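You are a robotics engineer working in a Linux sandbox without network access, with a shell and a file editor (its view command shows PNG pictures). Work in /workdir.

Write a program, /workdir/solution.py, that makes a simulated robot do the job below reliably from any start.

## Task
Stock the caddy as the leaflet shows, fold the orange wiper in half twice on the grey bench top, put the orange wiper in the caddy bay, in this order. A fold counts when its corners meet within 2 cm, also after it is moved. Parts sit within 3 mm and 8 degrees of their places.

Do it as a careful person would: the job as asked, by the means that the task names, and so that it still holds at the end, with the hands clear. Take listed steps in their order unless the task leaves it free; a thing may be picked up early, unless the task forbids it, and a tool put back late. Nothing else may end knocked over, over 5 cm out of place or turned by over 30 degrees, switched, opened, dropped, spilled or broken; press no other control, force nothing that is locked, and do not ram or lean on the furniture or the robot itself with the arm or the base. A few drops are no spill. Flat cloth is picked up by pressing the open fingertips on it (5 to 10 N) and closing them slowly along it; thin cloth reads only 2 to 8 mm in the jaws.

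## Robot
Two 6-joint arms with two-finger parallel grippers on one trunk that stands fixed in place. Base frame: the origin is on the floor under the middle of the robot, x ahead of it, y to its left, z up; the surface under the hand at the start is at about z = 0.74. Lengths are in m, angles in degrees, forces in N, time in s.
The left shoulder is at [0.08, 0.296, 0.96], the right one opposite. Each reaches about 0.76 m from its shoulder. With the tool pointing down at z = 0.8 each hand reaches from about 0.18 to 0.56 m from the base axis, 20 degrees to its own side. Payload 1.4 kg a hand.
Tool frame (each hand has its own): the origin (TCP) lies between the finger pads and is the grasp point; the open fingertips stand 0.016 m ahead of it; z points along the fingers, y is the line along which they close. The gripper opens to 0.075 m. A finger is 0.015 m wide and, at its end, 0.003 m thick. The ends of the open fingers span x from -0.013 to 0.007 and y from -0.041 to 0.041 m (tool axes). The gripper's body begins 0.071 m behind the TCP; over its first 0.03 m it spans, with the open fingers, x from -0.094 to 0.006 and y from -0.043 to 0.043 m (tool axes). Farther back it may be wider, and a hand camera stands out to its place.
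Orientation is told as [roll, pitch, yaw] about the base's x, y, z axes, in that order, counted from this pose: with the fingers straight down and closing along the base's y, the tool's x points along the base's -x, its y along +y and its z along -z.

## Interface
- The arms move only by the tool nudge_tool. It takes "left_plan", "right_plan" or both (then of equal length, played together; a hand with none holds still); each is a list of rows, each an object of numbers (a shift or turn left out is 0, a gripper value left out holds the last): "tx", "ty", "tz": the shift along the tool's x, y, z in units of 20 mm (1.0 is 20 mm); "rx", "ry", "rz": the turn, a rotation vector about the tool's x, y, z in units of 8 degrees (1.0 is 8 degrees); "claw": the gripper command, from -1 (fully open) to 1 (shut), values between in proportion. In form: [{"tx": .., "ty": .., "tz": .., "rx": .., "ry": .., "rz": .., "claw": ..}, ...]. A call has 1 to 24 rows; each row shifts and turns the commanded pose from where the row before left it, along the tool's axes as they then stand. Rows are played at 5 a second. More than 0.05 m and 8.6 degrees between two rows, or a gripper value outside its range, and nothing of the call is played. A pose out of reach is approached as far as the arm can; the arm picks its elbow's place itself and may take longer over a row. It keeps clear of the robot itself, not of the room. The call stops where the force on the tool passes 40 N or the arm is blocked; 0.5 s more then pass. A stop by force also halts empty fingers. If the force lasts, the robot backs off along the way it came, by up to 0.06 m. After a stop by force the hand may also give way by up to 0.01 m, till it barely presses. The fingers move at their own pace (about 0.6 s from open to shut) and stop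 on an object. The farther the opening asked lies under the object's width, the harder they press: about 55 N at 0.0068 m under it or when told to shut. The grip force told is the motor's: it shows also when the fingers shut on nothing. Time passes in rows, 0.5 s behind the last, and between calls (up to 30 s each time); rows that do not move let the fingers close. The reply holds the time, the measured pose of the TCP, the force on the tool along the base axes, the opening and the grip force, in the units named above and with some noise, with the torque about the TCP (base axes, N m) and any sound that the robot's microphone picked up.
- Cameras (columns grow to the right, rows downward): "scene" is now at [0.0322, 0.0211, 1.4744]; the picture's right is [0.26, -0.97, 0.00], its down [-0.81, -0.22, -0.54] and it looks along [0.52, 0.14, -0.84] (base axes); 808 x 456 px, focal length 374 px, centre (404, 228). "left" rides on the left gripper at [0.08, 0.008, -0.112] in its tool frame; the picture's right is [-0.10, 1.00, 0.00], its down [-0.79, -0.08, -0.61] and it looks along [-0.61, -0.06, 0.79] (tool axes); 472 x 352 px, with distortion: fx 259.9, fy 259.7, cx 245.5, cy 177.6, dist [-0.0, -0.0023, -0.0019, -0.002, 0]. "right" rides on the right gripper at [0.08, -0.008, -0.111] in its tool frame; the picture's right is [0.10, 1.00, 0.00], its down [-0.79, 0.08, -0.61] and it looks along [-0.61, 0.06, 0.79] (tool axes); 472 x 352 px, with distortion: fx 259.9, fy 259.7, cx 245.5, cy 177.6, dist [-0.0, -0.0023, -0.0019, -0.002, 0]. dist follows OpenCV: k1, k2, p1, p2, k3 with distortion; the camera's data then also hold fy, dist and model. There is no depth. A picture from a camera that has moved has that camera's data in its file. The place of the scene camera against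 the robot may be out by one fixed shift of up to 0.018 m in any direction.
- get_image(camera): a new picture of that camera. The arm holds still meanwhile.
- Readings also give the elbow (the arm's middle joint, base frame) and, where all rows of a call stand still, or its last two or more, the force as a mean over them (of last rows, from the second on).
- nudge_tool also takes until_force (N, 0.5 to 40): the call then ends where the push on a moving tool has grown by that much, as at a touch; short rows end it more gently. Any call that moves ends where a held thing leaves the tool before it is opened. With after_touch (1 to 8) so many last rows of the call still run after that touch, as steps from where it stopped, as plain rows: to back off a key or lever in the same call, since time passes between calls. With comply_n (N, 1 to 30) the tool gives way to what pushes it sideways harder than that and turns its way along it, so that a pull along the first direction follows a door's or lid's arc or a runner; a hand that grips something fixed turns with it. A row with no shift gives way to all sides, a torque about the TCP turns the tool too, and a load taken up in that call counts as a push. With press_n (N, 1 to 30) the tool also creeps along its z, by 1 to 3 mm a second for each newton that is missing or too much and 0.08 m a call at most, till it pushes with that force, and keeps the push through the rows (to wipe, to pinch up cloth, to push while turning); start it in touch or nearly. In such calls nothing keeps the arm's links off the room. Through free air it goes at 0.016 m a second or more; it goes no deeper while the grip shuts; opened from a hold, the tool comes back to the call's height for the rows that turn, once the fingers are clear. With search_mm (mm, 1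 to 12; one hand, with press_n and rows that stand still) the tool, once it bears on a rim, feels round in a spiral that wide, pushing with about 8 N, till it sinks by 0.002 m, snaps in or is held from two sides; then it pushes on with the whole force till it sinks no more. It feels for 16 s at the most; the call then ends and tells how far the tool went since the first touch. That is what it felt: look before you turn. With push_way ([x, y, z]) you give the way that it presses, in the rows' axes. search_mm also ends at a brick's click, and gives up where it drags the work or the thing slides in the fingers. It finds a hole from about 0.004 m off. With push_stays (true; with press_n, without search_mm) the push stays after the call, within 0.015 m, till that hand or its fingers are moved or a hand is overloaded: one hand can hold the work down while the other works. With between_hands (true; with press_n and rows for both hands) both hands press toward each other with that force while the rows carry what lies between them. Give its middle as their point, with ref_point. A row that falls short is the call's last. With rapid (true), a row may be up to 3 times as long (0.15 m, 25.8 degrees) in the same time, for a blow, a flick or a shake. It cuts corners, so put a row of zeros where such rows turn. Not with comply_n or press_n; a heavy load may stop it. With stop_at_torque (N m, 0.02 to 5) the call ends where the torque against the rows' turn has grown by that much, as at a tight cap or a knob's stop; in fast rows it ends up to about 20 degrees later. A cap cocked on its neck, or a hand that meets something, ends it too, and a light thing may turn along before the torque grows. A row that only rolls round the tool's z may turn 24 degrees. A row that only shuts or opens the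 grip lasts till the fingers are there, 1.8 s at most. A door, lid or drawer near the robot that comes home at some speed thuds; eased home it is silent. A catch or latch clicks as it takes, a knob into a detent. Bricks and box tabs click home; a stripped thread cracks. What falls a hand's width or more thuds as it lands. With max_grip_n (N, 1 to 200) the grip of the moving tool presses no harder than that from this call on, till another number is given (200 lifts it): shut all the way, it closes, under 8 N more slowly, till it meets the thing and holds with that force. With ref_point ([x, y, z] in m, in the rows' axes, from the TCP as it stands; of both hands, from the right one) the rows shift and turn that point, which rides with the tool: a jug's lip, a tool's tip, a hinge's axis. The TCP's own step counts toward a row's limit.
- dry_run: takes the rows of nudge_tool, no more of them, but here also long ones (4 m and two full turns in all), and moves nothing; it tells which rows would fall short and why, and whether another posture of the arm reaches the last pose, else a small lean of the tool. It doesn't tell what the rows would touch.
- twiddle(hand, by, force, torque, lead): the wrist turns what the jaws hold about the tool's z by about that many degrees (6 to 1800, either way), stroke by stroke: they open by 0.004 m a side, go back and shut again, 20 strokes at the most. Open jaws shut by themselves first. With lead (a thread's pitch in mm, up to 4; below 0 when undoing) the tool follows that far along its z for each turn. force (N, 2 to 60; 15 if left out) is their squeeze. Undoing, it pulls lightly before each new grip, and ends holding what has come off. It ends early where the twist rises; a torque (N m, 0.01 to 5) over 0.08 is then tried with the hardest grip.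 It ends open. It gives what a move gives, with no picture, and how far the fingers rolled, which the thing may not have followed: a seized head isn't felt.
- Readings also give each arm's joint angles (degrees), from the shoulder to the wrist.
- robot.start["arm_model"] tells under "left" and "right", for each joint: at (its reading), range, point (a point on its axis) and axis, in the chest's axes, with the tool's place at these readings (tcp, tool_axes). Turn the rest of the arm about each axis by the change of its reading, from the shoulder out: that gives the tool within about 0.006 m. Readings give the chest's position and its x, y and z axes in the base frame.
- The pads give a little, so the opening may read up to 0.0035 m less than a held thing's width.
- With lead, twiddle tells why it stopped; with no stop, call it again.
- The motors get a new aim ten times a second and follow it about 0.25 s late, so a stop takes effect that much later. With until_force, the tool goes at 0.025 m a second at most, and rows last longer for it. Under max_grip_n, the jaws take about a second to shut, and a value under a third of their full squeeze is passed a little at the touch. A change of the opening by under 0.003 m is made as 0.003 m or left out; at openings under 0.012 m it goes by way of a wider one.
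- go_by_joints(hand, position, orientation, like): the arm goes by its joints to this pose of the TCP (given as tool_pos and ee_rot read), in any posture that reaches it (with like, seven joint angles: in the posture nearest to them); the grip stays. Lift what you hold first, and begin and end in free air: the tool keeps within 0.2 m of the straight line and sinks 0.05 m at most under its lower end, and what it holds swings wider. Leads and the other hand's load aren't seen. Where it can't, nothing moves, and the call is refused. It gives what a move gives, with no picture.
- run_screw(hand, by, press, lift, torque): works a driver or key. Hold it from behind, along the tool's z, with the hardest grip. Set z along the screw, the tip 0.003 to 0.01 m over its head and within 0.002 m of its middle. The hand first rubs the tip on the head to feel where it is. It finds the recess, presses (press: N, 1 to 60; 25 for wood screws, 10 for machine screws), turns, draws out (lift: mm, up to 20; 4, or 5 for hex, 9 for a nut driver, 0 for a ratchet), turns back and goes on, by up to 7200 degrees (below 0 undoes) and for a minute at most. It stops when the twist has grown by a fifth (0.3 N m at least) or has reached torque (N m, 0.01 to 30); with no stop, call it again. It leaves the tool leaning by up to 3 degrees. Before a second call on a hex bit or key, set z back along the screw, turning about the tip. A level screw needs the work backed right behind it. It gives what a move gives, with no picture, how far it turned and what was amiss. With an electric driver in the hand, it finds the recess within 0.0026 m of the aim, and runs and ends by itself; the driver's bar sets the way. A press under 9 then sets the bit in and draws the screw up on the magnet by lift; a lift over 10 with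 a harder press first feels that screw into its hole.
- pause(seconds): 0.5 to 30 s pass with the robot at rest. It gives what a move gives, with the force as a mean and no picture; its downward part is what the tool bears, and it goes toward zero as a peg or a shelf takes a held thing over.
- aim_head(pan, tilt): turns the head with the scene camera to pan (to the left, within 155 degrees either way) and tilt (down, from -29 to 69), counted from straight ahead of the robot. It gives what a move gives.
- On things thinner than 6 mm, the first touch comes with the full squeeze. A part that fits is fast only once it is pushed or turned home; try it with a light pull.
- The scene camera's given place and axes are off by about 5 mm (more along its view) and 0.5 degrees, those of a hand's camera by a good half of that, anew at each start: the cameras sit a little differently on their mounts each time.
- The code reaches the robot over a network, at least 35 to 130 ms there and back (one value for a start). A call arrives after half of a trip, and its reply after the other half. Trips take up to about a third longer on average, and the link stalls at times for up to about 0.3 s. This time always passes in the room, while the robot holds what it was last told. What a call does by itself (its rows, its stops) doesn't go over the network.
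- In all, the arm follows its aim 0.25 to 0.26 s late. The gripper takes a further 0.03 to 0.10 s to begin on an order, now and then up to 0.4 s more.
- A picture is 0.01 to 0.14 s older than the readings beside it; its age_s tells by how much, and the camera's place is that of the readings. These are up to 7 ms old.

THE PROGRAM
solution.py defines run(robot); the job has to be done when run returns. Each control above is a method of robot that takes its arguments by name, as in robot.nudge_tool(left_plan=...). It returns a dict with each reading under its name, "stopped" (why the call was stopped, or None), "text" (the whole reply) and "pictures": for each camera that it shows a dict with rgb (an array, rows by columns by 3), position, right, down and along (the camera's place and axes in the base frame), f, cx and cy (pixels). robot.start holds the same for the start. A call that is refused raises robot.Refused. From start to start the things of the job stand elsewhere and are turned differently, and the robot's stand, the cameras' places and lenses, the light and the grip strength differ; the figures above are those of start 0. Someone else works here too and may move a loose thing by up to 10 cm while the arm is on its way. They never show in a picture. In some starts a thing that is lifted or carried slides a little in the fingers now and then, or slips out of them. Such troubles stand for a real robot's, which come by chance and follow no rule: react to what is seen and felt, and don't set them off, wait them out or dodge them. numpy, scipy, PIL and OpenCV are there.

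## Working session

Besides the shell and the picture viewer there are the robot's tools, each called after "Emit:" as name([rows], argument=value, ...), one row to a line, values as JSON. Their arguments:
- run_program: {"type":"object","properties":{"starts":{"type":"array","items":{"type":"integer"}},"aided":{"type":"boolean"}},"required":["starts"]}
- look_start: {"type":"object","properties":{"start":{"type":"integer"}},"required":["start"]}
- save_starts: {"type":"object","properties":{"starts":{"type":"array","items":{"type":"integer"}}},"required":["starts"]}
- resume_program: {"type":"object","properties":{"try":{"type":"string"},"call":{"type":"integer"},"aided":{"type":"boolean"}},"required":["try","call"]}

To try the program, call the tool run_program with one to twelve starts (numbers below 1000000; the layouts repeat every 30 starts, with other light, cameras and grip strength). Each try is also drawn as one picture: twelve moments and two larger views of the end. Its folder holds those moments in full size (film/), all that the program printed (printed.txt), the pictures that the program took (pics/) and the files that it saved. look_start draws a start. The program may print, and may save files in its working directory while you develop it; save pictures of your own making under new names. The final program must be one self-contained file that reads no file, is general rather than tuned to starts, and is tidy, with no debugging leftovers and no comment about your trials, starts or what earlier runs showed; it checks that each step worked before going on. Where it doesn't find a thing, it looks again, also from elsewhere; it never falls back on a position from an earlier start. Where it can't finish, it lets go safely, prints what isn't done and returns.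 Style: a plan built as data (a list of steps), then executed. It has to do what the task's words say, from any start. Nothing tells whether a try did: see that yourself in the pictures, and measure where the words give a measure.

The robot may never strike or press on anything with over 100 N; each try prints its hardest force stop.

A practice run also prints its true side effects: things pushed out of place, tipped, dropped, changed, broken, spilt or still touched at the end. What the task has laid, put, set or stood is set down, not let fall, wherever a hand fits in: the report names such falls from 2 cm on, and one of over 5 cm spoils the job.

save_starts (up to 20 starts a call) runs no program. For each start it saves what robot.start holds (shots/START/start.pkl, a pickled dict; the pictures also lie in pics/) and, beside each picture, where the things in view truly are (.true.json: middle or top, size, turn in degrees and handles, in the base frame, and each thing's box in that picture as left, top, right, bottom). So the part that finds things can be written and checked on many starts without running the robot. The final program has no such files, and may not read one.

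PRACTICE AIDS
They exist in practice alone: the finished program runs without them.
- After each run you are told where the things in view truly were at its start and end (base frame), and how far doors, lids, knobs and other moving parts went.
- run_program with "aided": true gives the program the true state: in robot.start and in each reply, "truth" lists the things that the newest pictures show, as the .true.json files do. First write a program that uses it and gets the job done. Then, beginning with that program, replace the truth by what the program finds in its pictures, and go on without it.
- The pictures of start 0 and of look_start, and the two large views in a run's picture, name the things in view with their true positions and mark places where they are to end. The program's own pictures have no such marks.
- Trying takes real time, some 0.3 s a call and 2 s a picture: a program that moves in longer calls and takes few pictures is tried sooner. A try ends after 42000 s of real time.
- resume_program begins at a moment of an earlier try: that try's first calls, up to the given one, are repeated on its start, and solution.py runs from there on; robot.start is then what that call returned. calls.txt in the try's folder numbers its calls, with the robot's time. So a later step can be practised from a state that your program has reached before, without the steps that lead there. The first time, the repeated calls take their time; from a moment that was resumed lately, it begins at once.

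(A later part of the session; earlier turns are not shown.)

```bash
cd /workdir/dev; cat src/00_head.py src/10_arm.py src/40_room.py
```

```text
"""Stock the press care caddy, fold the orange wiper twice and lay it in the caddy's bay.

Lengths are in metres and angles in degrees unless a name says otherwise. A pose is a
4 x 4 matrix in the base frame. The arms' readings are some degrees off, so the program
first fits their errors to pictures of the caddy's deck and then works in corrected poses.
"""

from contextlib import suppress
from dataclasses import dataclass, field, replace
from functools import cached_property
from itertools import permutations, product

import cv2
import numpy as np
from scipy import ndimage
from scipy.optimize import least_squares
from scipy.spatial.distance import cdist
from scipy.spatial.transform import Rotation

BENCH_Z = 0.74
UP = np.array([0.0, 0.0, 1.0])


class Trouble(Exception):
    """A step could not be done."""


# ---------------------------------------------------------------- poses


def pose_of(point, axes=np.eye(3)):
    pose = np.eye(4)
    pose[:3, :3], pose[:3, 3] = axes, point
    return pose


def small_motion(six):
    """The pose given by a shift and a rotation vector in radians."""
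    return pose_of(six[:3], Rotation.from_rotvec(six[3:6]).as_matrix())


def turn_about_z(angle):
    return small_motion([0, 0, 0, 0, 0, np.radians(angle)])


def six_of(pose):
    return np.r_[pose[:3, 3], Rotation.from_matrix(pose[:3, :3]).as_rotvec()]


def between(start, end):
    """The end pose as seen from the start pose."""
    return np.linalg.solve(start, end)


def carry(pose, points):
    return np.asarray(points) @ pose[:3, :3].T + pose[:3, 3]


def shifted(pose, by):
    return pose_of(pose[:3, 3] + by, pose[:3, :3])


def blend(start, end, share):
    turn = Rotation.from_matrix(start[:3, :3].T @ end[:3, :3]).as_rotvec()
    axes = start[:3, :3] @ Rotation.from_rotvec(turn * share).as_matrix()
    return pose_of(start[:3, 3] + share * (end[:3, 3] - start[:3, 3]), axes)


def gap(start, end):
    """Distance and angle between two poses."""
    six = six_of(between(start, end))
    return np.linalg.norm(six[:3]), np.degrees(np.linalg.norm(six[3:]))


def unit(vector):
    vector = np.asarray(vector, float)
    return vector / np.maximum(np.linalg.norm(vector, axis=-1, keepdims=True), 1e-12)


def level(heading):
    """The level unit vector with this heading."""
    angle = np.radians(heading)
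    return np.stack([np.cos(angle), np.sin(angle), 0 * angle], -1)


def heading_of(vector):
    return np.degrees(np.arctan2(vector[..., 1], vector[..., 0]))


def wrapped(angle):
    return (angle + 180) % 360 - 180


def at_height(point, z):
    return np.array([point[0], point[1], z])


def tool_axes(heading, lean, roll=0.0):
    """Axes of a tool whose fingers lean from straight down toward a heading."""
    angles = np.stack(np.broadcast_arrays(roll, -np.asarray(lean), heading), -1)
    return Rotation.from_euler("xyz", angles, degrees=True).as_matrix() * [-1, 1, -1]


def tool_pose(point, heading, lean, roll=0.0):
    return pose_of(point, tool_axes(heading, lean, roll))


# ---------------------------------------------------------------- the arms

SIDE = {"left": 1.0, "right": -1.0}
SHOULDER_OUT, UPPER_ARM, FOREARM, WRIST, HAND, TCP_ASIDE = 0.02, 0.264, 0.2522, 0.074, 0.1666, 0.044
FOREARM_BEND = np.radians(13.76)
JOINT_RANGE = np.array([[-148, 173], [-88, 118], [2, 175], [-88, 88], [2, 178], [-118, 118]], float)
PLAY = 0.16
# For each joint: the angle that its friction makes it trail by, and its stiffness in N m per radian.
FRICTION = np.array([0.22, 0.68, 0.52, 0.25, 0.24, 0.28])
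STIFFNESS = np.array([80.0, 80.0, 80.0, 11.0, 11.0, 10.0])
FULL_OPENING = 0.075
FINGER_END = np.array([0.0, 0.0, 0.016])
CAMERA_PLACE = np.array([0.08, 0.0, -0.112])
# A finger from its tip up: z, the x of its sloping edge, its thickness.
FINGER_SHAPE = [(0.014, -0.010, 0.003), (0.005, -0.018, 0.004), (-0.005, -0.027, 0.005), (-0.015, -0.036, 0.007),
                (-0.027, -0.047, 0.012), (-0.040, -0.060, 0.017), (-0.057, -0.090, 0.023)]


def arm_root(hand):
    return np.array([0.06, 0.3 * SIDE[hand], 0.96])


def solve_arm(hand, points, axes):
    """Joint angles for tool points and axes, and the length that the arm has to spare."""
    side = SIDE[hand]
    tool_x, tool_z = axes[..., :, 0], axes[..., :, 2]
    wrist = points - TCP_ASIDE * tool_x - HAND * tool_z - arm_root(hand)
    swing = heading_of(wrist)
    out, across = level(swing), level(swing + 90)
    pitch = np.arctan2((tool_z * out).sum(-1), tool_z[..., 2] + 0 * swing) % (2 * np.pi)
    far = (wrist * out).sum(-1) - WRIST * np.sin(pitch) - SHOULDER_OUT
    high = wrist[..., 2] - WRIST * np.cos(pitch)
    span = np.hypot(far, high)
    bend = np.arccos(np.clip((span**2 - UPPER_ARM**2 - FOREARM**2) / (2 * UPPER_ARM * FOREARM), -1, 1))
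    shoulder = np.arctan2(far, high) - np.arctan2(FOREARM * np.sin(bend), UPPER_ARM + FOREARM * np.cos(bend))
    elbow = bend + FOREARM_BEND
    rest_x = np.cos(pitch)[..., None] * out - np.sin(pitch)[..., None] * UP
    twist = np.arctan2((np.cross(rest_x, tool_x) * tool_z).sum(-1), (rest_x * tool_x).sum(-1))
    sideways = np.pi / 2 + side * np.arcsin(np.clip((tool_z * across).sum(-1), -1, 1))
    angles = [-side * np.radians(swing), shoulder, elbow, pitch - shoulder - elbow, sideways, -side * twist]
    return np.degrees(np.stack(angles, -1)), UPPER_ARM + FOREARM - span


def in_reach(hand, points, axes, spare=0.012, room=4.0):
    angles, left_over = solve_arm(hand, points, axes)
    inside = (angles > JOINT_RANGE[:, 0] + room) & (angles < JOINT_RANGE[:, 1] - room)
    return inside.all(-1) & (left_over > spare)


def joints_at(hand, pose):
    return solve_arm(hand, pose[:3, 3], pose[:3, :3])[0]


def arm_points(hand, angles):
    """The shoulder, the elbow and the two wrist points at these joint angles."""
    out = level(-SIDE[hand] * angles[..., :1])
    pitches = np.cumsum(np.radians(angles[..., 1:4]), -1) - [0, FOREARM_BEND, 0]
    links = (np.sin(pitches)[..., None] * out + np.cos(pitches)[..., None] * UP) * [[UPPER_ARM], [FOREARM], [WRIST]]
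    return np.cumsum(np.concatenate([arm_root(hand) + SHOULDER_OUT * out, links], -2), -2)


def pose_at(hand, angles):
    side = SIDE[hand]
    points = arm_points(hand, angles)
    sideways, twist = np.radians(angles[4:])
    along, across = unit(points[3] - points[2]), level(90 - side * angles[0])
    tool_z = np.sin(sideways) * along - side * np.cos(sideways) * across
    rest_x = np.cross(across, along)
    tool_x = np.cos(twist) * rest_x - side * np.sin(twist) * np.cross(tool_z, rest_x)
    axes = np.stack([tool_x, np.cross(tool_z, tool_x), tool_z], 1)
    return pose_of(points[3] + HAND * tool_z + TCP_ASIDE * tool_x, axes)


def hand_balls(hand, opening):
    """Balls that fill the hand, in the tool's frame: rows of x, y, z and radius."""
    balls = []
    for z, far_x, thick in FINGER_SHAPE:
        for x in np.linspace(0.007 - thick / 2, far_x + thick / 2, 2 + int((0.007 - far_x) / 0.014)):
            balls += [(x, side * (opening + thick) / 2, z, thick / 2) for side in (-1, 1)]
    balls += [(x, y, -0.076, 0.014) for x in (-0.082, -0.044, -0.006) for y in (-0.034, -0.011, 0.011, 0.034)]
    balls += [(-TCP_ASIDE, 0, z, 0.032) for z in (-0.11, -0.14, -0.17)]
    balls += [(x, 0.004 * SIDE[hand], -0.118, 0.008) for x in (0.005, 0.025, 0.045, 0.06)]
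    return np.array(balls + [(0.084, 0.008 * SIDE[hand], -0.117, 0.019)])


def lowest_of(pose):
    """The height of the open hand's lowest point."""
    balls = hand_balls("left", FULL_OPENING)
    return (carry(pose, balls[:, :3])[:, 2] - balls[:, 3]).min()


def reading_error(hand, read, errors, slack=0.0):
    """The motion that takes a pose as read to the real one.

    errors holds six joint offsets and the small motion by which the arm's root is off; slack is
    where the first joint stands in its play. The other joints sag under the arm's weight.
    """
    angles = joints_at(hand, read)
    points = arm_points(hand, angles)
    out = (points - points[0]) @ level(-SIDE[hand] * angles[0])
    sag = [slack, 0.45 * out[1:].sum(), 0, 3.8 * (out[3] - out[2]), -0.2 * np.tanh((angles[4] - 90) / 15), 0]
    root = pose_of(arm_root(hand))
    real = root @ small_motion(errors[6:]) @ between(root, pose_at(hand, angles + errors[:6] + sag))
    return real @ np.linalg.inv(pose_at(hand, angles))


def give_under(hand, angles, force):
    """By how much the joints give way when the fingertips press with a force."""
    tips = [carry(pose_at(hand, angles + turn), FINGER_END) for turn in np.r_[np.zeros((1, 6)), 0.01 * np.eye(6)]]
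    return np.degrees((tips[1:] - tips[0]) @ force / np.radians(0.01) / STIFFNESS)


@dataclass
class Arm:
    """What is known of one arm: its readings, its fitted errors and how it is commanded.

    The command lies beyond the aimed joint angles by lag, which overcomes the joints' friction.
    """

    hand: str
    errors: np.ndarray = field(default_factory=lambda: np.zeros(12))
    camera_error: np.ndarray = field(default_factory=lambda: np.eye(4))
    lag: np.ndarray = field(default_factory=lambda: np.zeros(6))
    aim: np.ndarray = None
    command: np.ndarray = None
    read: np.ndarray = None
    angles: np.ndarray = None
    force: np.ndarray = None
    opening: float = FULL_OPENING
    slack: float = 0.0

    def take(self, reply, way=()):
        """Take over the readings after the arm has come along a way of joint angles."""
        roll, pitch, yaw = reply[f"{self.hand}_ee_rot"]
        self.read = tool_pose(reply[f"{self.hand}_tool_pos"], yaw, -pitch, roll)
        angles = joints_at(self.hand, self.read)
        if self.angles is not None:
            between_ends = [each[0] for each in way if abs(each[0] - angles[0]) > 0.5]
            for change in np.diff([self.angles[0], *between_ends, angles[0]]):
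                self.slack = np.clip(self.slack - change, -PLAY, PLAY)
        self.angles = angles
        self.force = np.array(reply.get(f"{self.hand}_mean force", reply[f"{self.hand}_contact_force"]))
        self.opening = reply[f"{self.hand}_opening"]

    def rebase(self, lag):
        """Reckon the command anew from the readings."""
        self.aim, self.lag = self.angles, lag
        self.command = pose_at(self.hand, self.angles + lag)

    def steps(self, poses, forces):
        """For each pose as read: the aim, the lag and the command that presses with a force."""
        aim, lag = self.aim, self.lag
        for pose, force in zip(poses, forces):
            before, aim = aim, joints_at(self.hand, pose)
            lag = np.clip(lag + 10 * (aim - before), np.minimum(lag, -FRICTION), np.maximum(lag, FRICTION))
            give = 0 if force is None else give_under(self.hand, aim, force)
            yield aim, lag, pose_at(self.hand, aim + lag + give)

    def error_at(self, read):
        return reading_error(self.hand, read, self.errors, self.slack)

    def as_read(self, real):
        read = real
        for _ in range(3):
            read = np.linalg.solve(self.error_at(read), real)
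        return read

    @property
    def pose(self):
        return self.error_at(self.read) @ self.read

    @property
    def point(self):
        return self.pose[:3, 3]


def claw_for(opening):
    return float(np.clip(1 - 2 * opening / FULL_OPENING, -1, 1))


def row_between(start, end):
    six = six_of(between(start, end))
    values = np.r_[six[:3] / 0.02, np.degrees(six[3:]) / 8]
    return dict(zip(("tx", "ty", "tz", "rx", "ry", "rz"), values.tolist()))


def spread(starts, goals, step, turn):
    """Equally many evenly spaced poses for several hands, from their starts to their goals."""
    gaps = np.array([gap(start, goal) for start, goal in zip(starts, goals)])
    count = max(1, int(np.ceil((gaps / [step, turn]).max() - 1e-6)))
    return [[blend(start, goal, (k + 1) / count) for k in range(count)] for start, goal in zip(starts, goals)]


class Rig:
    """The robot, moved and read in corrected poses."""

    def __init__(self, robot):
        self.robot = robot
        self.arms = {hand: Arm(hand) for hand in SIDE}
        self.scene_error = np.eye(4)
        self.take(robot.start)
        for arm in self.arms.values():
            arm.rebase(arm.lag)

    def take(self, reply, ways=None):
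        for hand, arm in self.arms.items():
            arm.take(reply, (ways or {}).get(hand, ()))
        return reply

    def play(self, ways, openings=None, forces=None, rest=0, **options):
        """Take hands through equally many poses as read; tells why it stopped, if it did.

        openings and forces hold, for some of the hands, one value for each pose.
        """
        openings, forces = openings or {}, forces or {}
        steps = {hand: list(self.arms[hand].steps(way, forces.get(hand, [None] * len(way)))) for hand, way in ways.items()}
        plans, lasts = {hand: [] for hand in ways}, [self.arms[hand].command for hand in ways]
        for index, commands in enumerate(zip(*([command for _, _, command in each] for each in steps.values()))):
            for hand, last, poses in zip(ways, lasts, spread(lasts, commands, 0.049, 8.5)):
                jaws = {"claw": claw_for(openings[hand][index])} if hand in openings else {}
                plans[hand] += [{**row_between(*pair), **jaws} for pair in zip([last] + poses, poses)]
            lasts = commands
        before = {hand: self.arms[hand].angles for hand in ways}
        total = len(next(iter(plans.values()))) + rest
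        for part in np.array_split(np.arange(total), -(-total // 24)):
            rows = {f"{hand}_plan": [(plan + [{}] * rest)[k] for k in part] for hand, plan in plans.items()}
            reply = self.robot.nudge_tool(**rows, **options)
            stopped = reply["stopped"] or ("out of reach" if "out of reach" in reply["text"] else None)
            if stopped:
                break
        self.take(reply, {hand: [aim for aim, _, _ in each] for hand, each in steps.items() if not stopped})
        for hand, each in steps.items():
            arm = self.arms[hand]
            arm.aim, arm.lag, arm.command = each[-1]
            dbg_move(self, hand, reply, options)  #dbg
            if stopped:
                arm.rebase(np.zeros(6))
            elif hand not in forces:
                moved = (np.abs(arm.angles - before[hand]) > 0.1) & (np.abs(arm.lag) >= FRICTION)
                lag = np.clip(joints_at(hand, arm.command) - arm.angles, -1.6 * FRICTION, 1.6 * FRICTION)
                arm.rebase(lag + 0.25 * moved * (np.sign(arm.lag) * FRICTION - lag))
        return stopped

    def glide(self, ways, step=0.038, jaws=None, **options):
        """Take hands through equally many poses as read, in steps of a length; jaws tells their openings."""
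        fine = {hand: [pose_at(hand, self.arms[hand].aim)] for hand in ways}
        for goals in zip(*ways.values()):
            for hand, poses in zip(ways, spread([each[-1] for each in fine.values()], goals, step, min(7.0, 400 * step))):
                fine[hand] += poses
        openings = {hand: [opening] * len(fine[hand]) for hand, opening in (jaws or {}).items()}
        return self.play({hand: poses[1:] for hand, poses in fine.items()}, openings, **options)

    def move(self, ways, **options):
        return self.glide({hand: [self.arms[hand].as_read(pose) for pose in way] for hand, way in ways.items()},
                          **options)

    def shift(self, shifts, **options):
        return self.move({hand: [shifted(self.arms[hand].pose, by)] for hand, by in shifts.items()}, **options)

    def settle(self, poses, within=0.001, tries=3, **options):
        """Move hands to poses, and again where they have come to rest beside them."""
        for _ in range(tries):
            off = {hand: [pose] for hand, pose in poses.items()
                   if (np.array(gap(self.arms[hand].pose, pose)) > (within, 0.7)).any()}
            if off:
                halves = {hand: [blend(self.arms[hand].pose, way[0], 0.6)] + way for hand, way in off.items()}
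                self.move(halves, **options)

    def press(self, ways, forces, openings=None, **options):
        """Take hands through poses in touch with something, one row each, while they press with forces."""
        return self.play({hand: [self.arms[hand].as_read(pose) for pose in way] for hand, way in ways.items()},
                         openings, forces, **options)

    def swing(self, goals, **options):
        """Take hands to poses by turning their joints evenly, never sinking below both ends."""
        ways = {}
        for hand, goal in goals.items():
            arm = self.arms[hand]
            last = arm.as_read(goal)
            way = [pose_at(hand, arm.aim + share * (joints_at(hand, last) - arm.aim)) for share in (0.25, 0.5, 0.75)]
            floor = min(lowest_of(arm.read), lowest_of(last))
            ways[hand] = [shifted(pose, UP * max(0, floor - lowest_of(pose))) for pose in way] + [last]
        return self.glide(ways, **options)

    def look(self, camera):
        view = View(self.robot.get_image(camera=camera)["pictures"][camera])
        if camera == "scene":
            view.pose = view.given @ self.scene_error
        else:
            arm = self.arms[camera]
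            view.read, view.slack, view.tool, view.opening = arm.read, arm.slack, arm.pose, arm.opening
            view.pose = arm.error_at(arm.read) @ view.given @ arm.camera_error
        view.arms_in_view = [balls_at(hand, arm.pose, arm.opening) for hand, arm in self.arms.items() if hand != camera]
        dbg_view(self, camera, view)  #dbg
        return view

    def look_round(self):
        return [self.look(camera) for camera in ("scene", *SIDE)]


# ---------------------------------------------------------------- keeping clear

# Balls along an arm: shares of shoulder, elbow and the two wrist points, and the radius.
ARM_BALLS = np.array([(0, 1 - s, s, 0, 0.045) for s in np.linspace(0, 1.06, 6)] + [(0, 0, 0.3, 0.7, 0.042)])
WRIST_MOTOR = 0.055, 0.03
TRUNK = (-0.3, -0.44, 0.825), (0.166, 0.44, 0.94)
# The leaflet's frame stands in the middle of its lower edge and leans back with it.
LEAFLET_LEAN, LEAFLET_BOX = 35.0, ((0, -0.215, -0.02), (0.3, 0.215, 0.33))
TWEAKS = np.array(list(product(range(-70, 71, 10), range(-70, 71, 10), (-30, 0, 30))), float)


def other(hand):
    return "left" if hand == "right" else "right"


def box_distance(points, low, high):
    outside = np.maximum(np.subtract(low, points), points - high)
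    return np.linalg.norm(np.maximum(outside, 0), axis=-1) + np.minimum(outside.max(-1), 0)


def arm_balls(hand, points, axes, opening):
    """Middles and radii of balls that fill hand and arm at these tool points and axes."""
    balls = hand_balls(hand, opening)
    joints = arm_points(hand, solve_arm(hand, points, axes)[0])
    root, _, first, second = np.moveaxis(joints, -2, 0)
    motor = second + WRIST_MOTOR[0] * unit(np.cross(second - first, np.cross(UP, root - arm_root(hand))))
    middles = [points[..., None, :] + balls[:, :3] @ np.swapaxes(axes, -1, -2), ARM_BALLS[:, :4] @ joints, motor[..., None, :]]
    return np.concatenate(middles, -2), np.r_[balls[:, 3], ARM_BALLS[:, 4], WRIST_MOTOR[1]]


def balls_at(hand, pose, opening=0.04):
    return arm_balls(hand, pose[:3, 3], pose[:3, :3], opening)


def balls_apart(balls, others):
    """The least gap between an arm in many postures and the other one, with the berth that the robot keeps."""
    (middles, radii), (other_middles, other_radii) = balls, others
    berth = np.select([radii > 0.04, radii > 0.025], [0.02, 0.008])
    gaps = (cdist(middles.reshape(-1, 3), other_middles) - other_radii - berth).min(1)
    return (gaps.reshape(middles.shape[:-1]) - radii - berth).min(-1)


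@dataclass
class Room:
    """What stands on and around the bench."""

    caddy: np.ndarray
    front: float
    wall: float
    leaflet: np.ndarray
    parts: dict = field(default_factory=dict)

    def distance(self, points, but=None):
        """How far points are from everything other than the bench top."""
        local = carry(np.linalg.inv(self.caddy), points)
        outer = box_distance(local, np.r_[-CADDY_HALF, 0], np.r_[CADDY_HALF, DECK_Z])
        bay = box_distance(local - BAY_MIDDLE, (-BAY_HALF, -BAY_HALF, 0), (BAY_HALF, BAY_HALF, 2))
        gaps = [np.maximum(outer, -bay), self.wall - points[..., 1], box_distance(points, *TRUNK),
                box_distance(carry(np.linalg.inv(self.leaflet), points), *LEAFLET_BOX)]
        return np.min(gaps + [part.distance(points) for kind, part in self.parts.items() if kind != but], 0)

    def clearance(self, balls, but=None):
        """The least gap that balls leave; the fingers' small ones may come down to the bench."""
        middles, radii = balls
        above = np.where(radii > 0.0075, middles[..., 2] - BENCH_Z, np.inf)
        return (np.minimum(self.distance(middles, but), above) - radii).min(-1)


def crowding(gaps, wanted):
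    """A cost that is nothing at the wanted gap and steep toward no gap."""
    return 30 * (np.maximum(wanted - gaps, 0) / wanted) ** 2 + 300 * (gaps < 0.15 * wanted)


def plan_track(room, hand, wishes, others, opening, free_end, berth):
    """Poses that keep the wished fingertip places, turned as little as reach and clearance need.

    The first wish is where the hand is; others lists the other arm's balls at each wish.
    """
    turns = Rotation.from_rotvec(TWEAKS, degrees=True).as_matrix()
    changes = cdist(TWEAKS, TWEAKS, "sqeuclidean") / 20**2
    sizes = (TWEAKS**2).sum(1) / 35**2
    total, layers = np.where(sizes > 0, np.inf, 0), []
    for wish, beside in zip(wishes[1:], others[1:]):
        axes = turns @ wish[:3, :3]
        points = tip_of(wish) - tip_in(axes)
        fits = in_reach(hand, points, axes, spare=0.012, room=6)
        costs = sizes + 2000 + 5000 * np.maximum(0.012 - solve_arm(hand, points, axes)[1], 0)
        if fits.any():
            balls = arm_balls(hand, points[fits], axes[fits], opening)
            costs[fits] = (sizes[fits] + crowding(room.clearance(balls), 0.02 + berth)
                           + crowding(balls_apart(balls, beside) - 0.01, 0.025 + 2 * berth))
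        through = total[:, None] + changes
        layers.append((through.argmin(0), points, axes))
        total = through.min(0) + costs
    choice, track = total.argmin() if free_end else sizes.argmin(), []
    dbg('track', hand, len(wishes), round(total[choice], 1))  #dbg
    for before, points, axes in reversed(layers):
        track.insert(0, pose_of(points[choice], axes[choice]))
        choice = before[choice]
    return track


def plan_tracks(rig, room, wishes, free_end, jaws, berth):
    """Tracks for one hand or both through equally many wished poses."""
    count = len(next(iter(wishes.values())))
    tracks = {hand: [arm.pose] + list(wishes.get(hand, [arm.pose] * count)) for hand, arm in rig.arms.items()}
    for hand in wishes:
        beside = [balls_at(other(hand), pose) for pose in tracks[other(hand)]]
        widest = max(rig.arms[hand].opening, jaws.get(hand, 0))
        tracks[hand][1:] = plan_track(room, hand, tracks[hand], beside, widest, free_end, berth)
    return {hand: tracks[hand][1:] for hand in wishes}


def follow(rig, room, wishes, free_end=True, **options):
    """Take hands through wished poses; where the robot refuses a posture, go on with a wider berth."""
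    for berth in (0.0, 0.015, 0.03):
        tracks = plan_tracks(rig, room, wishes, free_end, options.get("jaws", {}), berth)
        stopped = rig.move(tracks, **options)
        if stopped != "out of reach":
            break
        done = np.argmin(sum(cdist([tip_of(pose) for pose in way], [tip_of(rig.arms[hand].pose)])
                             for hand, way in wishes.items()))
        wishes = {hand: way[done:] for hand, way in wishes.items()}
    if stopped or max(gap(rig.arms[hand].pose, track[-1])[0] for hand, track in tracks.items()) > 0.03:
        raise Trouble(f"a move was cut short ({stopped or 'out of reach'})")


def heading_for(hand, pose):
    """The tool's heading if it were stood upright, counted from the way that its arm points."""
    x, z = pose[:3, 0], pose[:3, 2]
    radial = heading_of(pose[:3, 3] - arm_root(hand))
    return radial + wrapped(heading_of(-x - x[2] / (1 - z[2]) * (z - UP)) - radial)


def turning(hand, start, end, share):
    """Axes part of the way between two poses, going round by the side that the wrist allows."""
    first, last = heading_for(hand, start), heading_for(hand, end)
    untwisted = blend(start @ turn_about_z(first), end @ turn_about_z(last), share)
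    return (untwisted @ turn_about_z(-first - share * (last - first)))[:3, :3]


def tip_in(axes):
    """The point between the fingertips' rear edges, at the height of their lowest point, from the TCP."""
    return axes @ (FINGER_END + [0.007, 0, 0]) - UP * 0.015 * np.maximum(axes[..., 2:, 0], 0)


def tip_of(pose):
    return pose[:3, 3] + tip_in(pose[:3, :3])


def at_tip(tip, axes):
    return pose_of(tip - tip_in(axes), axes)


def arch(hand, start, end, height, count=8):
    """Wished poses that rise to a height, cross over and come down."""
    first, last = tip_of(start), tip_of(end)
    tops = [at_height(tip, max(tip[2], height)) for tip in (first, last)]
    shares = np.linspace(0, 1, count - 1)
    return [at_tip(tops[0] + share * (tops[1] - tops[0]), turning(hand, start, end, share)) for share in shares] + [end]


def travel(rig, room, goals, height=BENCH_Z + 0.13, **options):
    ways = {hand: arch(hand, rig.arms[hand].pose, goal, height) for hand, goal in goals.items()}
    follow(rig, room, ways, free_end=False, **options)
```

```bash
cd /workdir/dev; python3 sv.py 9 0.55 063_start10 063_start22 063_start25; cut -c1-170 ../runs/063_start10/log.txt | grep -v touch | head -70
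```

```text
[4s c3 t4.2] # cycle0 0.0191
[4s c3 t4.2] tips [([0.504, -0.298], 108, [0.028, 0.032], 0.001), ([0.515, -0.329], 70, [0.068, 0.028], 0.001), ([0.636, -0.284], 99, [0.04, 0.036], 0.006), ([0.651, -0.2
[4s c3 t4.2] wiper # cycle0 [[0.55, -0.249, 0.741], [0.5, -0.331, 0.749], [0.569, -0.22, 0.741], [0.552, -0.126, 0.741]] 0.21 0.802 sides [0.123 0.096 0.131 0.096]
[4s c3 t4.2] # cycle0 fold1 err [0.0964 0.0955] all 0.2116
[4s c3 t4.2] chosen 8.2 [(15, 25, array([ 0.6224, -0.2498]))]
[5s c3 t4.2] track right 9 0.6
[31s c12 t17.3] closed [0.0025]
[31s c12 t17.3] wiper closed [[0.55, -0.249, 0.741], [0.501, -0.331, 0.749], [0.569, -0.219, 0.741], [0.551, -0.126, 0.741]] 0.19 0.8 sides [0.123 0.096 0.131 0.095]
[34s c13 t18.5] track right 11 4.8
[53s c16 t25.8] wiper hanging [[0.428, -0.555, 0.81], [0.437, -0.54, 0.966], [0.412, -0.528, 1.086], [0.415, -0.457, 0.87]] 0.11 1.139 sides [0.116 0.157 0.123 0.227]
[54s c16 t25.8] track right 7 0.0
[72s c18 t32.5] track left 9 0.0
[72s c18 t32.5] track right 9 0.0
[77s c20 t37.0] # cycle1 0.0211
[77s c20 t37.0] tips [([0.456, -0.478], 39, [0.108, 0.172], 0.022), ([0.436, -0.123], 75, [0.048, 0.072], 0.008), ([0.375, -0.319], 138, [0.164, 0.044], 0.002)]
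[77s c20 t37.0] wiper # cycle1 [[0.436, -0.45, 0.747], [0.447, -0.316, 0.758], [0.416, -0.187, 0.754], [0.409, -0.285, 0.741]] 0.25 0.784 sides [0.167 0.135 0.133 0.099]
[77s c20 t37.0] # cycle1 fold1 err [0.1349 0.0991] all 0.2639
[77s c20 t37.0] chosen 5.7 [(29, 0, array([ 0.4361, -0.1599]))]
[77s c20 t37.0] track right 9 0.0
[99s c27 t47.8] closed [0.003]
[99s c27 t47.8] wiper closed [[0.443, -0.447, 0.752], [0.463, -0.293, 0.743], [0.426, -0.196, 0.746], [0.409, -0.285, 0.741]] 0.26 0.786 sides [0.166 0.156 0.104 0.091]
[102s c28 t48.8] track right 11 5.7
[125s c31 t56.0] wiper hanging [[0.448, -0.589, 0.842], [0.476, -0.537, 1.004], [0.425, -0.533, 1.095], [0.454, -0.51, 0.881]] 0.1 1.132 sides [0.088 0.172 0.104 0.217]
[125s c31 t56.0] track right 7 0.0
[143s c33 t62.9] track left 9 0.0
[143s c33 t62.9] track right 9 0.0
[148s c35 t67.3] # cycle2 0.0227
[148s c35 t67.3] tips [([0.487, -0.433], 43, [0.064, 0.1], 0.021), ([0.454, -0.108], 71, [0.06, 0.08], 0.01), ([0.37, -0.317], 114, [0.064, 0.152], 0.003)]
[148s c35 t67.3] wiper # cycle2 [[0.463, -0.409, 0.749], [0.471, -0.263, 0.744], [0.427, -0.159, 0.748], [0.431, -0.314, 0.741]] 0.28 0.774 sides [0.101 0.146 0.113 0.155
[148s c35 t67.3] # cycle2 fold1 err [0.1006 0.113 ] all 0.2526
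[149s c35 t67.3] chosen 4.9 [(3, 0, array([ 0.3931, -0.3055]))]
[149s c35 t67.3] track right 9 0.0
[184s c43 t79.0] closed [0.002]
[184s c43 t79.0] wiper closed [[0.42, -0.398, 0.746], [0.468, -0.263, 0.746], [0.426, -0.158, 0.746], [0.429, -0.316, 0.741]] 0.27 0.772 sides [0.083 0.143 0.113 0.158]
[190s c44 t80.0] track right 11 4.8
[212s c47 t87.3] wiper hanging [[0.41, -0.548, 1.015], [0.451, -0.463, 1.032], [0.437, -0.509, 0.833], [0.456, -0.476, 0.852]] 0.12 1.122 sides [0.184 0.096 0.205 0.043]
[213s c47 t87.3] track right 7 0.0
[233s c49 t94.0] track left 9 0.0
[233s c49 t94.0] track right 9 0.0
[240s c51 t98.6] # cycle3 0.0369
[240s c51 t98.6] tips [([0.372, -0.397], 79, [0.06, 0.052], 0.004), ([0.447, -0.096], 63, [0.16, 0.192], 0.015)]
[240s c51 t98.6] wiper # cycle3 [[0.393, -0.224, 0.75], [0.465, -0.231, 0.741], [0.416, -0.363, 0.75], [0.471, -0.363, 0.763]] 0.41 0.778 sides [0.16  0.073 0.141 0.057]
[240s c51 t98.6] # cycle3 fold1 err [0.0729 0.0565] all 0.1599
[240s c51 t98.6] pair [ 0.447  -0.0956] [ 0.3716 -0.3966] 8.9 14
[240s c51 t98.6] chosen 14.2 [(-48, 25, array([ 0.4363, -0.1381])), (-29, 0, array([ 0.394 , -0.3702]))]
[241s c51 t98.6] track left 9 0.6
[241s c51 t98.6] track right 9 0.0
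[278s c63 t113.9] closed [0.002, 0.003]
[278s c63 t113.9] wiper closed [[0.389, -0.221, 0.749], [0.465, -0.231, 0.741], [0.43, -0.364, 0.753], [0.473, -0.366, 0.762]] 0.37 0.774 sides [0.168 0.077 0.138 0.044]
[284s c64 t115.4] track left 11 3.4
[285s c64 t115.4] track right 11 1.6
[311s c66 t123.1] span 0.2025 0.8
[316s c67 t124.5] span 0.2155 1.3
[320s c68 t125.8] span 0.2291 2.1
[324s c69 t127.2] span 0.2434 1.4
[329s c70 t128.5] span 0.2552 2.8
[334s c71 t129.9] span 0.2607 4.7
[334s c71 t129.9] track left 11 0.0
[335s c71 t129.9] track right 11 0.0
[347s c73 t133.9] wiper hanging [[0.264, -0.194, 0.997], [0.301, -0.177, 0.864], [0.3, -0.361, 1.051], [0.348, -0.34, 0.947]] 0.22 1.054 sides [0.176 0.139 0.262 0.116]
[347s c73 t133.9] track left 7 4.3
[347s c73 t133.9] track right 7 0.0
[364s c75 t140.4] track left 9 0.6
[365s c75 t140.4] track right 9 0.0
[371s c77 t146.3] # cycle4 0.036
[371s c77 t146.3] tips [([0.54, -0.35], 117, [0.04, 0.056], 0.001), ([0.609, -0.431], 38, [0.036, 0.084], 0.016), ([0.643, -0.375], 100, [0.108, 0.036], 0.002), ([0.587, 
[371s c77 t146.3] wiper # cycle4 [[0.569, -0.208, 0.753], [0.453, -0.17, 0.741], [0.607, -0.372, 0.75], [0.545, -0.345, 0.741]] 0.39 0.778 sides [0.14  0.123 0.254 0.068]
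[371s c77 t146.3] # cycle4 fold1 err [0.1227 0.0682] all 0.2542
[371s c77 t146.3] pair [ 0.4524 -0.1743] [ 0.6095 -0.4312] 6.0 -31
[371s c77 t146.3] chosen 21.3 [(-31, 45, array([ 0.4853, -0.1787])), (-1, 20, array([ 0.6017, -0.3788]))]
```

View /workdir/view/v.png

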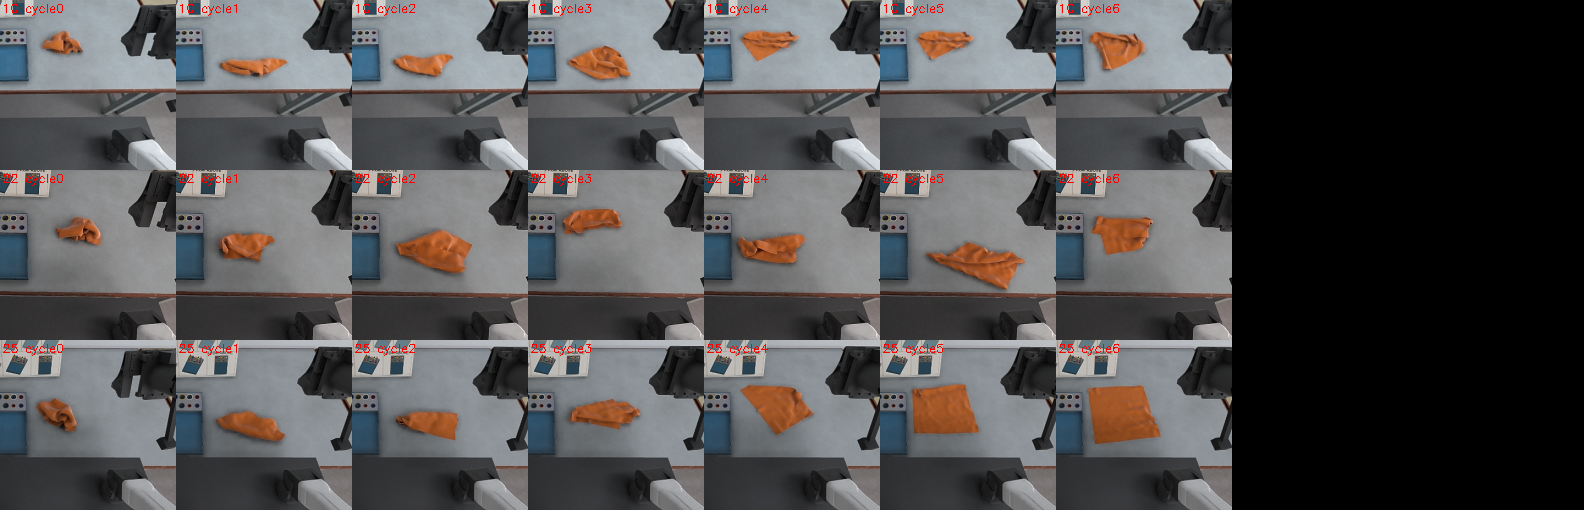

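```bash
cd /workdir/dev; cat sc.py; cat sv.py; for s in 10 22; do grep -E "# cycle.*\[\[|pair|chosen|TROUB|closed \[0|span" ../runs/063_start$s/log.txt | cut -c1-150 | tail -32; ls ../runs/063_start$s | grep scene | tr '\n' ' '; done
```

```text
from lib import *
import sys,glob
# sc.py RUN n1,n2 cols scale : scene crops round the wiper with true corners
ims=[]; S=float(sys.argv[4]); cols=int(sys.argv[3])
for item in sys.argv[2].split(','):
    run,n=item.split(':') if ':' in item else (sys.argv[1],item)
    v=load_view(glob.glob(f'../runs/{run}*/v{int(n):03d}_*.pkl')[0]); w=v.truth['orange wiper']
    c=v.project(np.array(w['own_corners'])); m=v.project(np.array([w['centre']]))[0].astype(int); R=int(sys.argv[5]) if len(sys.argv)>5 else 70
    im=cv2.getRectSubPix(v.rgb.astype(np.float32),(2*R,2*R),tuple(map(float,m))); im=cv2.resize(im,None,fx=S,fy=S,interpolation=cv2.INTER_CUBIC); im=np.clip(im*1.25,0,255).astype(np.uint8)[...,::-1].copy()
    for k,p in enumerate((c-m+R)*S): cv2.circle(im,tuple(int(x) for x in p),2,[(255,0,0),(0,255,0),(255,255,0),(255,0,255)][k],-1)
    cv2.putText(im,item,(2,14),0,0.5,(0,255,0)); ims.append(im)
while len(ims)%cols: ims.append(ims[0]*0)
cv2.imwrite('../view/v.png',np.vstack([np.hstack(ims[i:i+cols]) for i in range(0,len(ims),cols)]))
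import sys,glob,pickle,re,numpy as np,cv2
cols=int(sys.argv[1]); S=float(sys.argv[2]); rows=[]
for R in sys.argv[3:]:
    calls={int(m.group(1)):m.group(2) for m in re.finditer(r' c(\d+) t[\d.]+\] # (\w+)',open(f'../runs/{R}/log.txt').read())}
    ims=[]
    for f in sorted(glob.glob(f'../runs/{R}/v*_scene.pkl')):
        d=pickle.load(open(f,'rb'))
        if d['calls'] in calls:
            im=cv2.resize(d['view']['rgb'][130:440,370:690,::-1],None,fx=S,fy=S,interpolation=cv2.INTER_AREA); cv2.putText(im,R[9:]+' '+calls[d['calls']],(2,12),0,0.4,(0,0,255)); ims.append(im)
    ims=ims[-cols:]
    if ims: rows.append(np.hstack(ims+[ims[0]*0]*(cols-len(ims))))
cv2.imwrite('../view/v.png',np.vstack(rows))
[99s c27 t47.8] closed [0.003]
[148s c35 t67.3] wiper # cycle2 [[0.463, -0.409, 0.749], [0.471, -0.263, 0.744], [0.427, -0.159, 0.748], [0.431, -0.314, 0.741]] 0.28 0.774 sides [0.1
[149s c35 t67.3] chosen 4.9 [(3, 0, array([ 0.3931, -0.3055]))]
[184s c43 t79.0] closed [0.002]
[240s c51 t98.6] wiper # cycle3 [[0.393, -0.224, 0.75], [0.465, -0.231, 0.741], [0.416, -0.363, 0.75], [0.471, -0.363, 0.763]] 0.41 0.778 sides [0.16 
[240s c51 t98.6] pair [ 0.447  -0.0956] [ 0.3716 -0.3966] 8.9 14
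[240s c51 t98.6] chosen 14.2 [(-48, 25, array([ 0.4363, -0.1381])), (-29, 0, array([ 0.394 , -0.3702]))]
[278s c63 t113.9] closed [0.002, 0.003]
[311s c66 t123.1] span 0.2025 0.8
[316s c67 t124.5] span 0.2155 1.3
[320s c68 t125.8] span 0.2291 2.1
[324s c69 t127.2] span 0.2434 1.4
[329s c70 t128.5] span 0.2552 2.8
[334s c71 t129.9] span 0.2607 4.7
[371s c77 t146.3] wiper # cycle4 [[0.569, -0.208, 0.753], [0.453, -0.17, 0.741], [0.607, -0.372, 0.75], [0.545, -0.345, 0.741]] 0.39 0.778 sides [0.14
[371s c77 t146.3] pair [ 0.4524 -0.1743] [ 0.6095 -0.4312] 6.0 -31
[371s c77 t146.3] chosen 21.3 [(-31, 45, array([ 0.4853, -0.1787])), (-1, 20, array([ 0.6017, -0.3788]))]
[397s c89 t161.6] closed [0.0, 0.0025]
[401s c90 t162.9] TROUBLE the fingers did not catch the wiper
[408s c93 t169.9] wiper # cycle5 [[0.57, -0.206, 0.751], [0.458, -0.161, 0.754], [0.608, -0.37, 0.754], [0.546, -0.343, 0.741]] 0.38 0.779 sides [0.13
[408s c93 t169.9] pair [ 0.4609 -0.1717] [ 0.6011 -0.4181] 6.0 -30
[408s c93 t169.9] chosen 19.8 [(-26, 45, array([ 0.4934, -0.172 ])), (-8, 20, array([ 0.6027, -0.3764]))]
[437s c105 t184.9] closed [0.002, 0.0022]
[467s c108 t193.9] span 0.2095 2.2
[470s c109 t195.3] span 0.2161 3.5
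[473s c110 t196.7] span 0.2215 5.0
[520s c116 t213.0] wiper # cycle6 [[0.406, -0.128, 0.746], [0.564, -0.087, 0.742], [0.576, -0.333, 0.765], [0.525, -0.342, 0.741]] 0.49 0.785 sides [0
[520s c116 t213.0] pair [ 0.4108 -0.1352] [ 0.5205 -0.3643] 8.4 -26
[520s c116 t213.0] chosen 14.7 [(-35, 35, array([ 0.431 , -0.1667])), (47, 0, array([ 0.5175, -0.3409]))]
[555s c128 t228.3] closed [0.0025, 0.002]
[582s c130 t236.1] span 0.1655 0.2
[587s c131 t237.4] span 0.1718 3.9
v000_scene.pkl v004_scene.pkl v005_scene.pkl v009_scene.pkl v010_scene.pkl v014_scene.pkl v015_scene.pkl v022_scene.pkl v023_scene.pkl v030_scene.pkl v037_scene.pkl v038_scene.pkl v045_scene.pkl [179s c67 t144.4] chosen 6.1 [(-20, 0, array([ 0.3394, -0.244 ]))]
[211s c75 t156.6] closed [0.0034]
[266s c83 t177.2] wiper # cycle2 [[0.388, -0.27, 0.741], [0.403, -0.437, 0.745], [0.349, -0.385, 0.743], [0.342, -0.192, 0.778]] 0.45 0.779 sides [0.0
[266s c83 t177.2] pair [ 0.3963 -0.1139] [ 0.2793 -0.3733] 6.3 24
[266s c83 t177.2] chosen 14.4 [(-46, 20, array([ 0.3758, -0.1435])), (-2, 0, array([ 0.2928, -0.3494]))]
[304s c95 t192.6] closed [0.0027, 0.0038]
[338s c97 t200.7] span 0.1795 0.5
[343s c98 t202.1] span 0.1933 1.8
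[347s c99 t203.5] span 0.2057 2.6
[350s c100 t204.9] span 0.2109 4.2
[393s c106 t221.4] wiper # cycle3 [[0.45, -0.091, 0.741], [0.487, -0.334, 0.741], [0.566, -0.33, 0.752], [0.448, -0.164, 0.76]] 0.3 0.783 sides [0.075
[393s c106 t221.4] chosen 4.8 [(8, 0, array([ 0.4982, -0.3148]))]
[421s c115 t234.6] closed [0.0053]
[475s c123 t255.1] wiper # cycle4 [[0.425, -0.365, 0.741], [0.349, -0.225, 0.758], [0.416, -0.104, 0.744], [0.383, -0.28, 0.741]] 0.31 0.784 sides [0.
[475s c123 t255.1] chosen 6.4 [(-25, 0, array([ 0.4069, -0.1078]))]
[500s c130 t266.1] closed [0.0015]
[546s c138 t287.0] wiper # cycle5 [[0.324, -0.514, 0.749], [0.36, -0.323, 0.742], [0.362, -0.122, 0.743], [0.321, -0.413, 0.741]] 0.44 0.767 sides [0.
[546s c138 t287.0] pair [ 0.3546 -0.113 ] [ 0.2085 -0.408 ] 6.4 26
[546s c138 t287.0] chosen 17.5 [(-34, 20, array([ 0.3304, -0.1644])), (-61, 0, array([ 0.2394, -0.396 ]))]
[579s c149 t301.5] closed [0.0023, 0.003]
[610s c152 t310.6] span 0.2126 0.3
[617s c153 t311.9] span 0.2245 2.3
[622s c154 t313.4] span 0.2296 4.4
[679s c160 t330.3] wiper # cycle6 [[0.507, -0.303, 0.741], [0.354, -0.137, 0.743], [0.456, -0.079, 0.741], [0.465, -0.31, 0.743]] 0.42 0.779 sides [0.
[679s c160 t330.3] pair [ 0.3478 -0.1374] [ 0.5216 -0.3662] 6.4 -37
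[679s c160 t330.3] chosen 13.8 [(-50, 20, array([ 0.3788, -0.1533])), (28, 0, array([ 0.5061, -0.335 ]))]
[725s c172 t346.1] closed [0.0023, 0.0068]
[767s c175 t355.8] span 0.2063 1.8
[771s c176 t357.2] span 0.222 1.7
[775s c177 t358.6] span 0.2359 2.5
[781s c178 t360.0] span 0.2452 3.4
[786s c179 t361.4] span 0.2521 4.4
v000_scene.pkl v023_scene.pkl v027_scene.pkl v028_scene.pkl v032_scene.pkl v033_scene.pkl v040_scene.pkl v041_scene.pkl v045_scene.pkl v046_scene.pkl v050_scene.pkl v051_scene.pkl v058_scene.pkl v059_scene.pkl v066_scene.pkl 
```

```bash
cd /workdir/dev; python3 sc.py x 063_start10:0,063_start10:5,063_start10:10,063_start10:15,063_start10:23,063_start10:38,063_start22:23,063_start22:28,063_start22:33,063_start22:41,063_start22:51,063_start22:59 4 2.2 90
```

```text
(no output)
```

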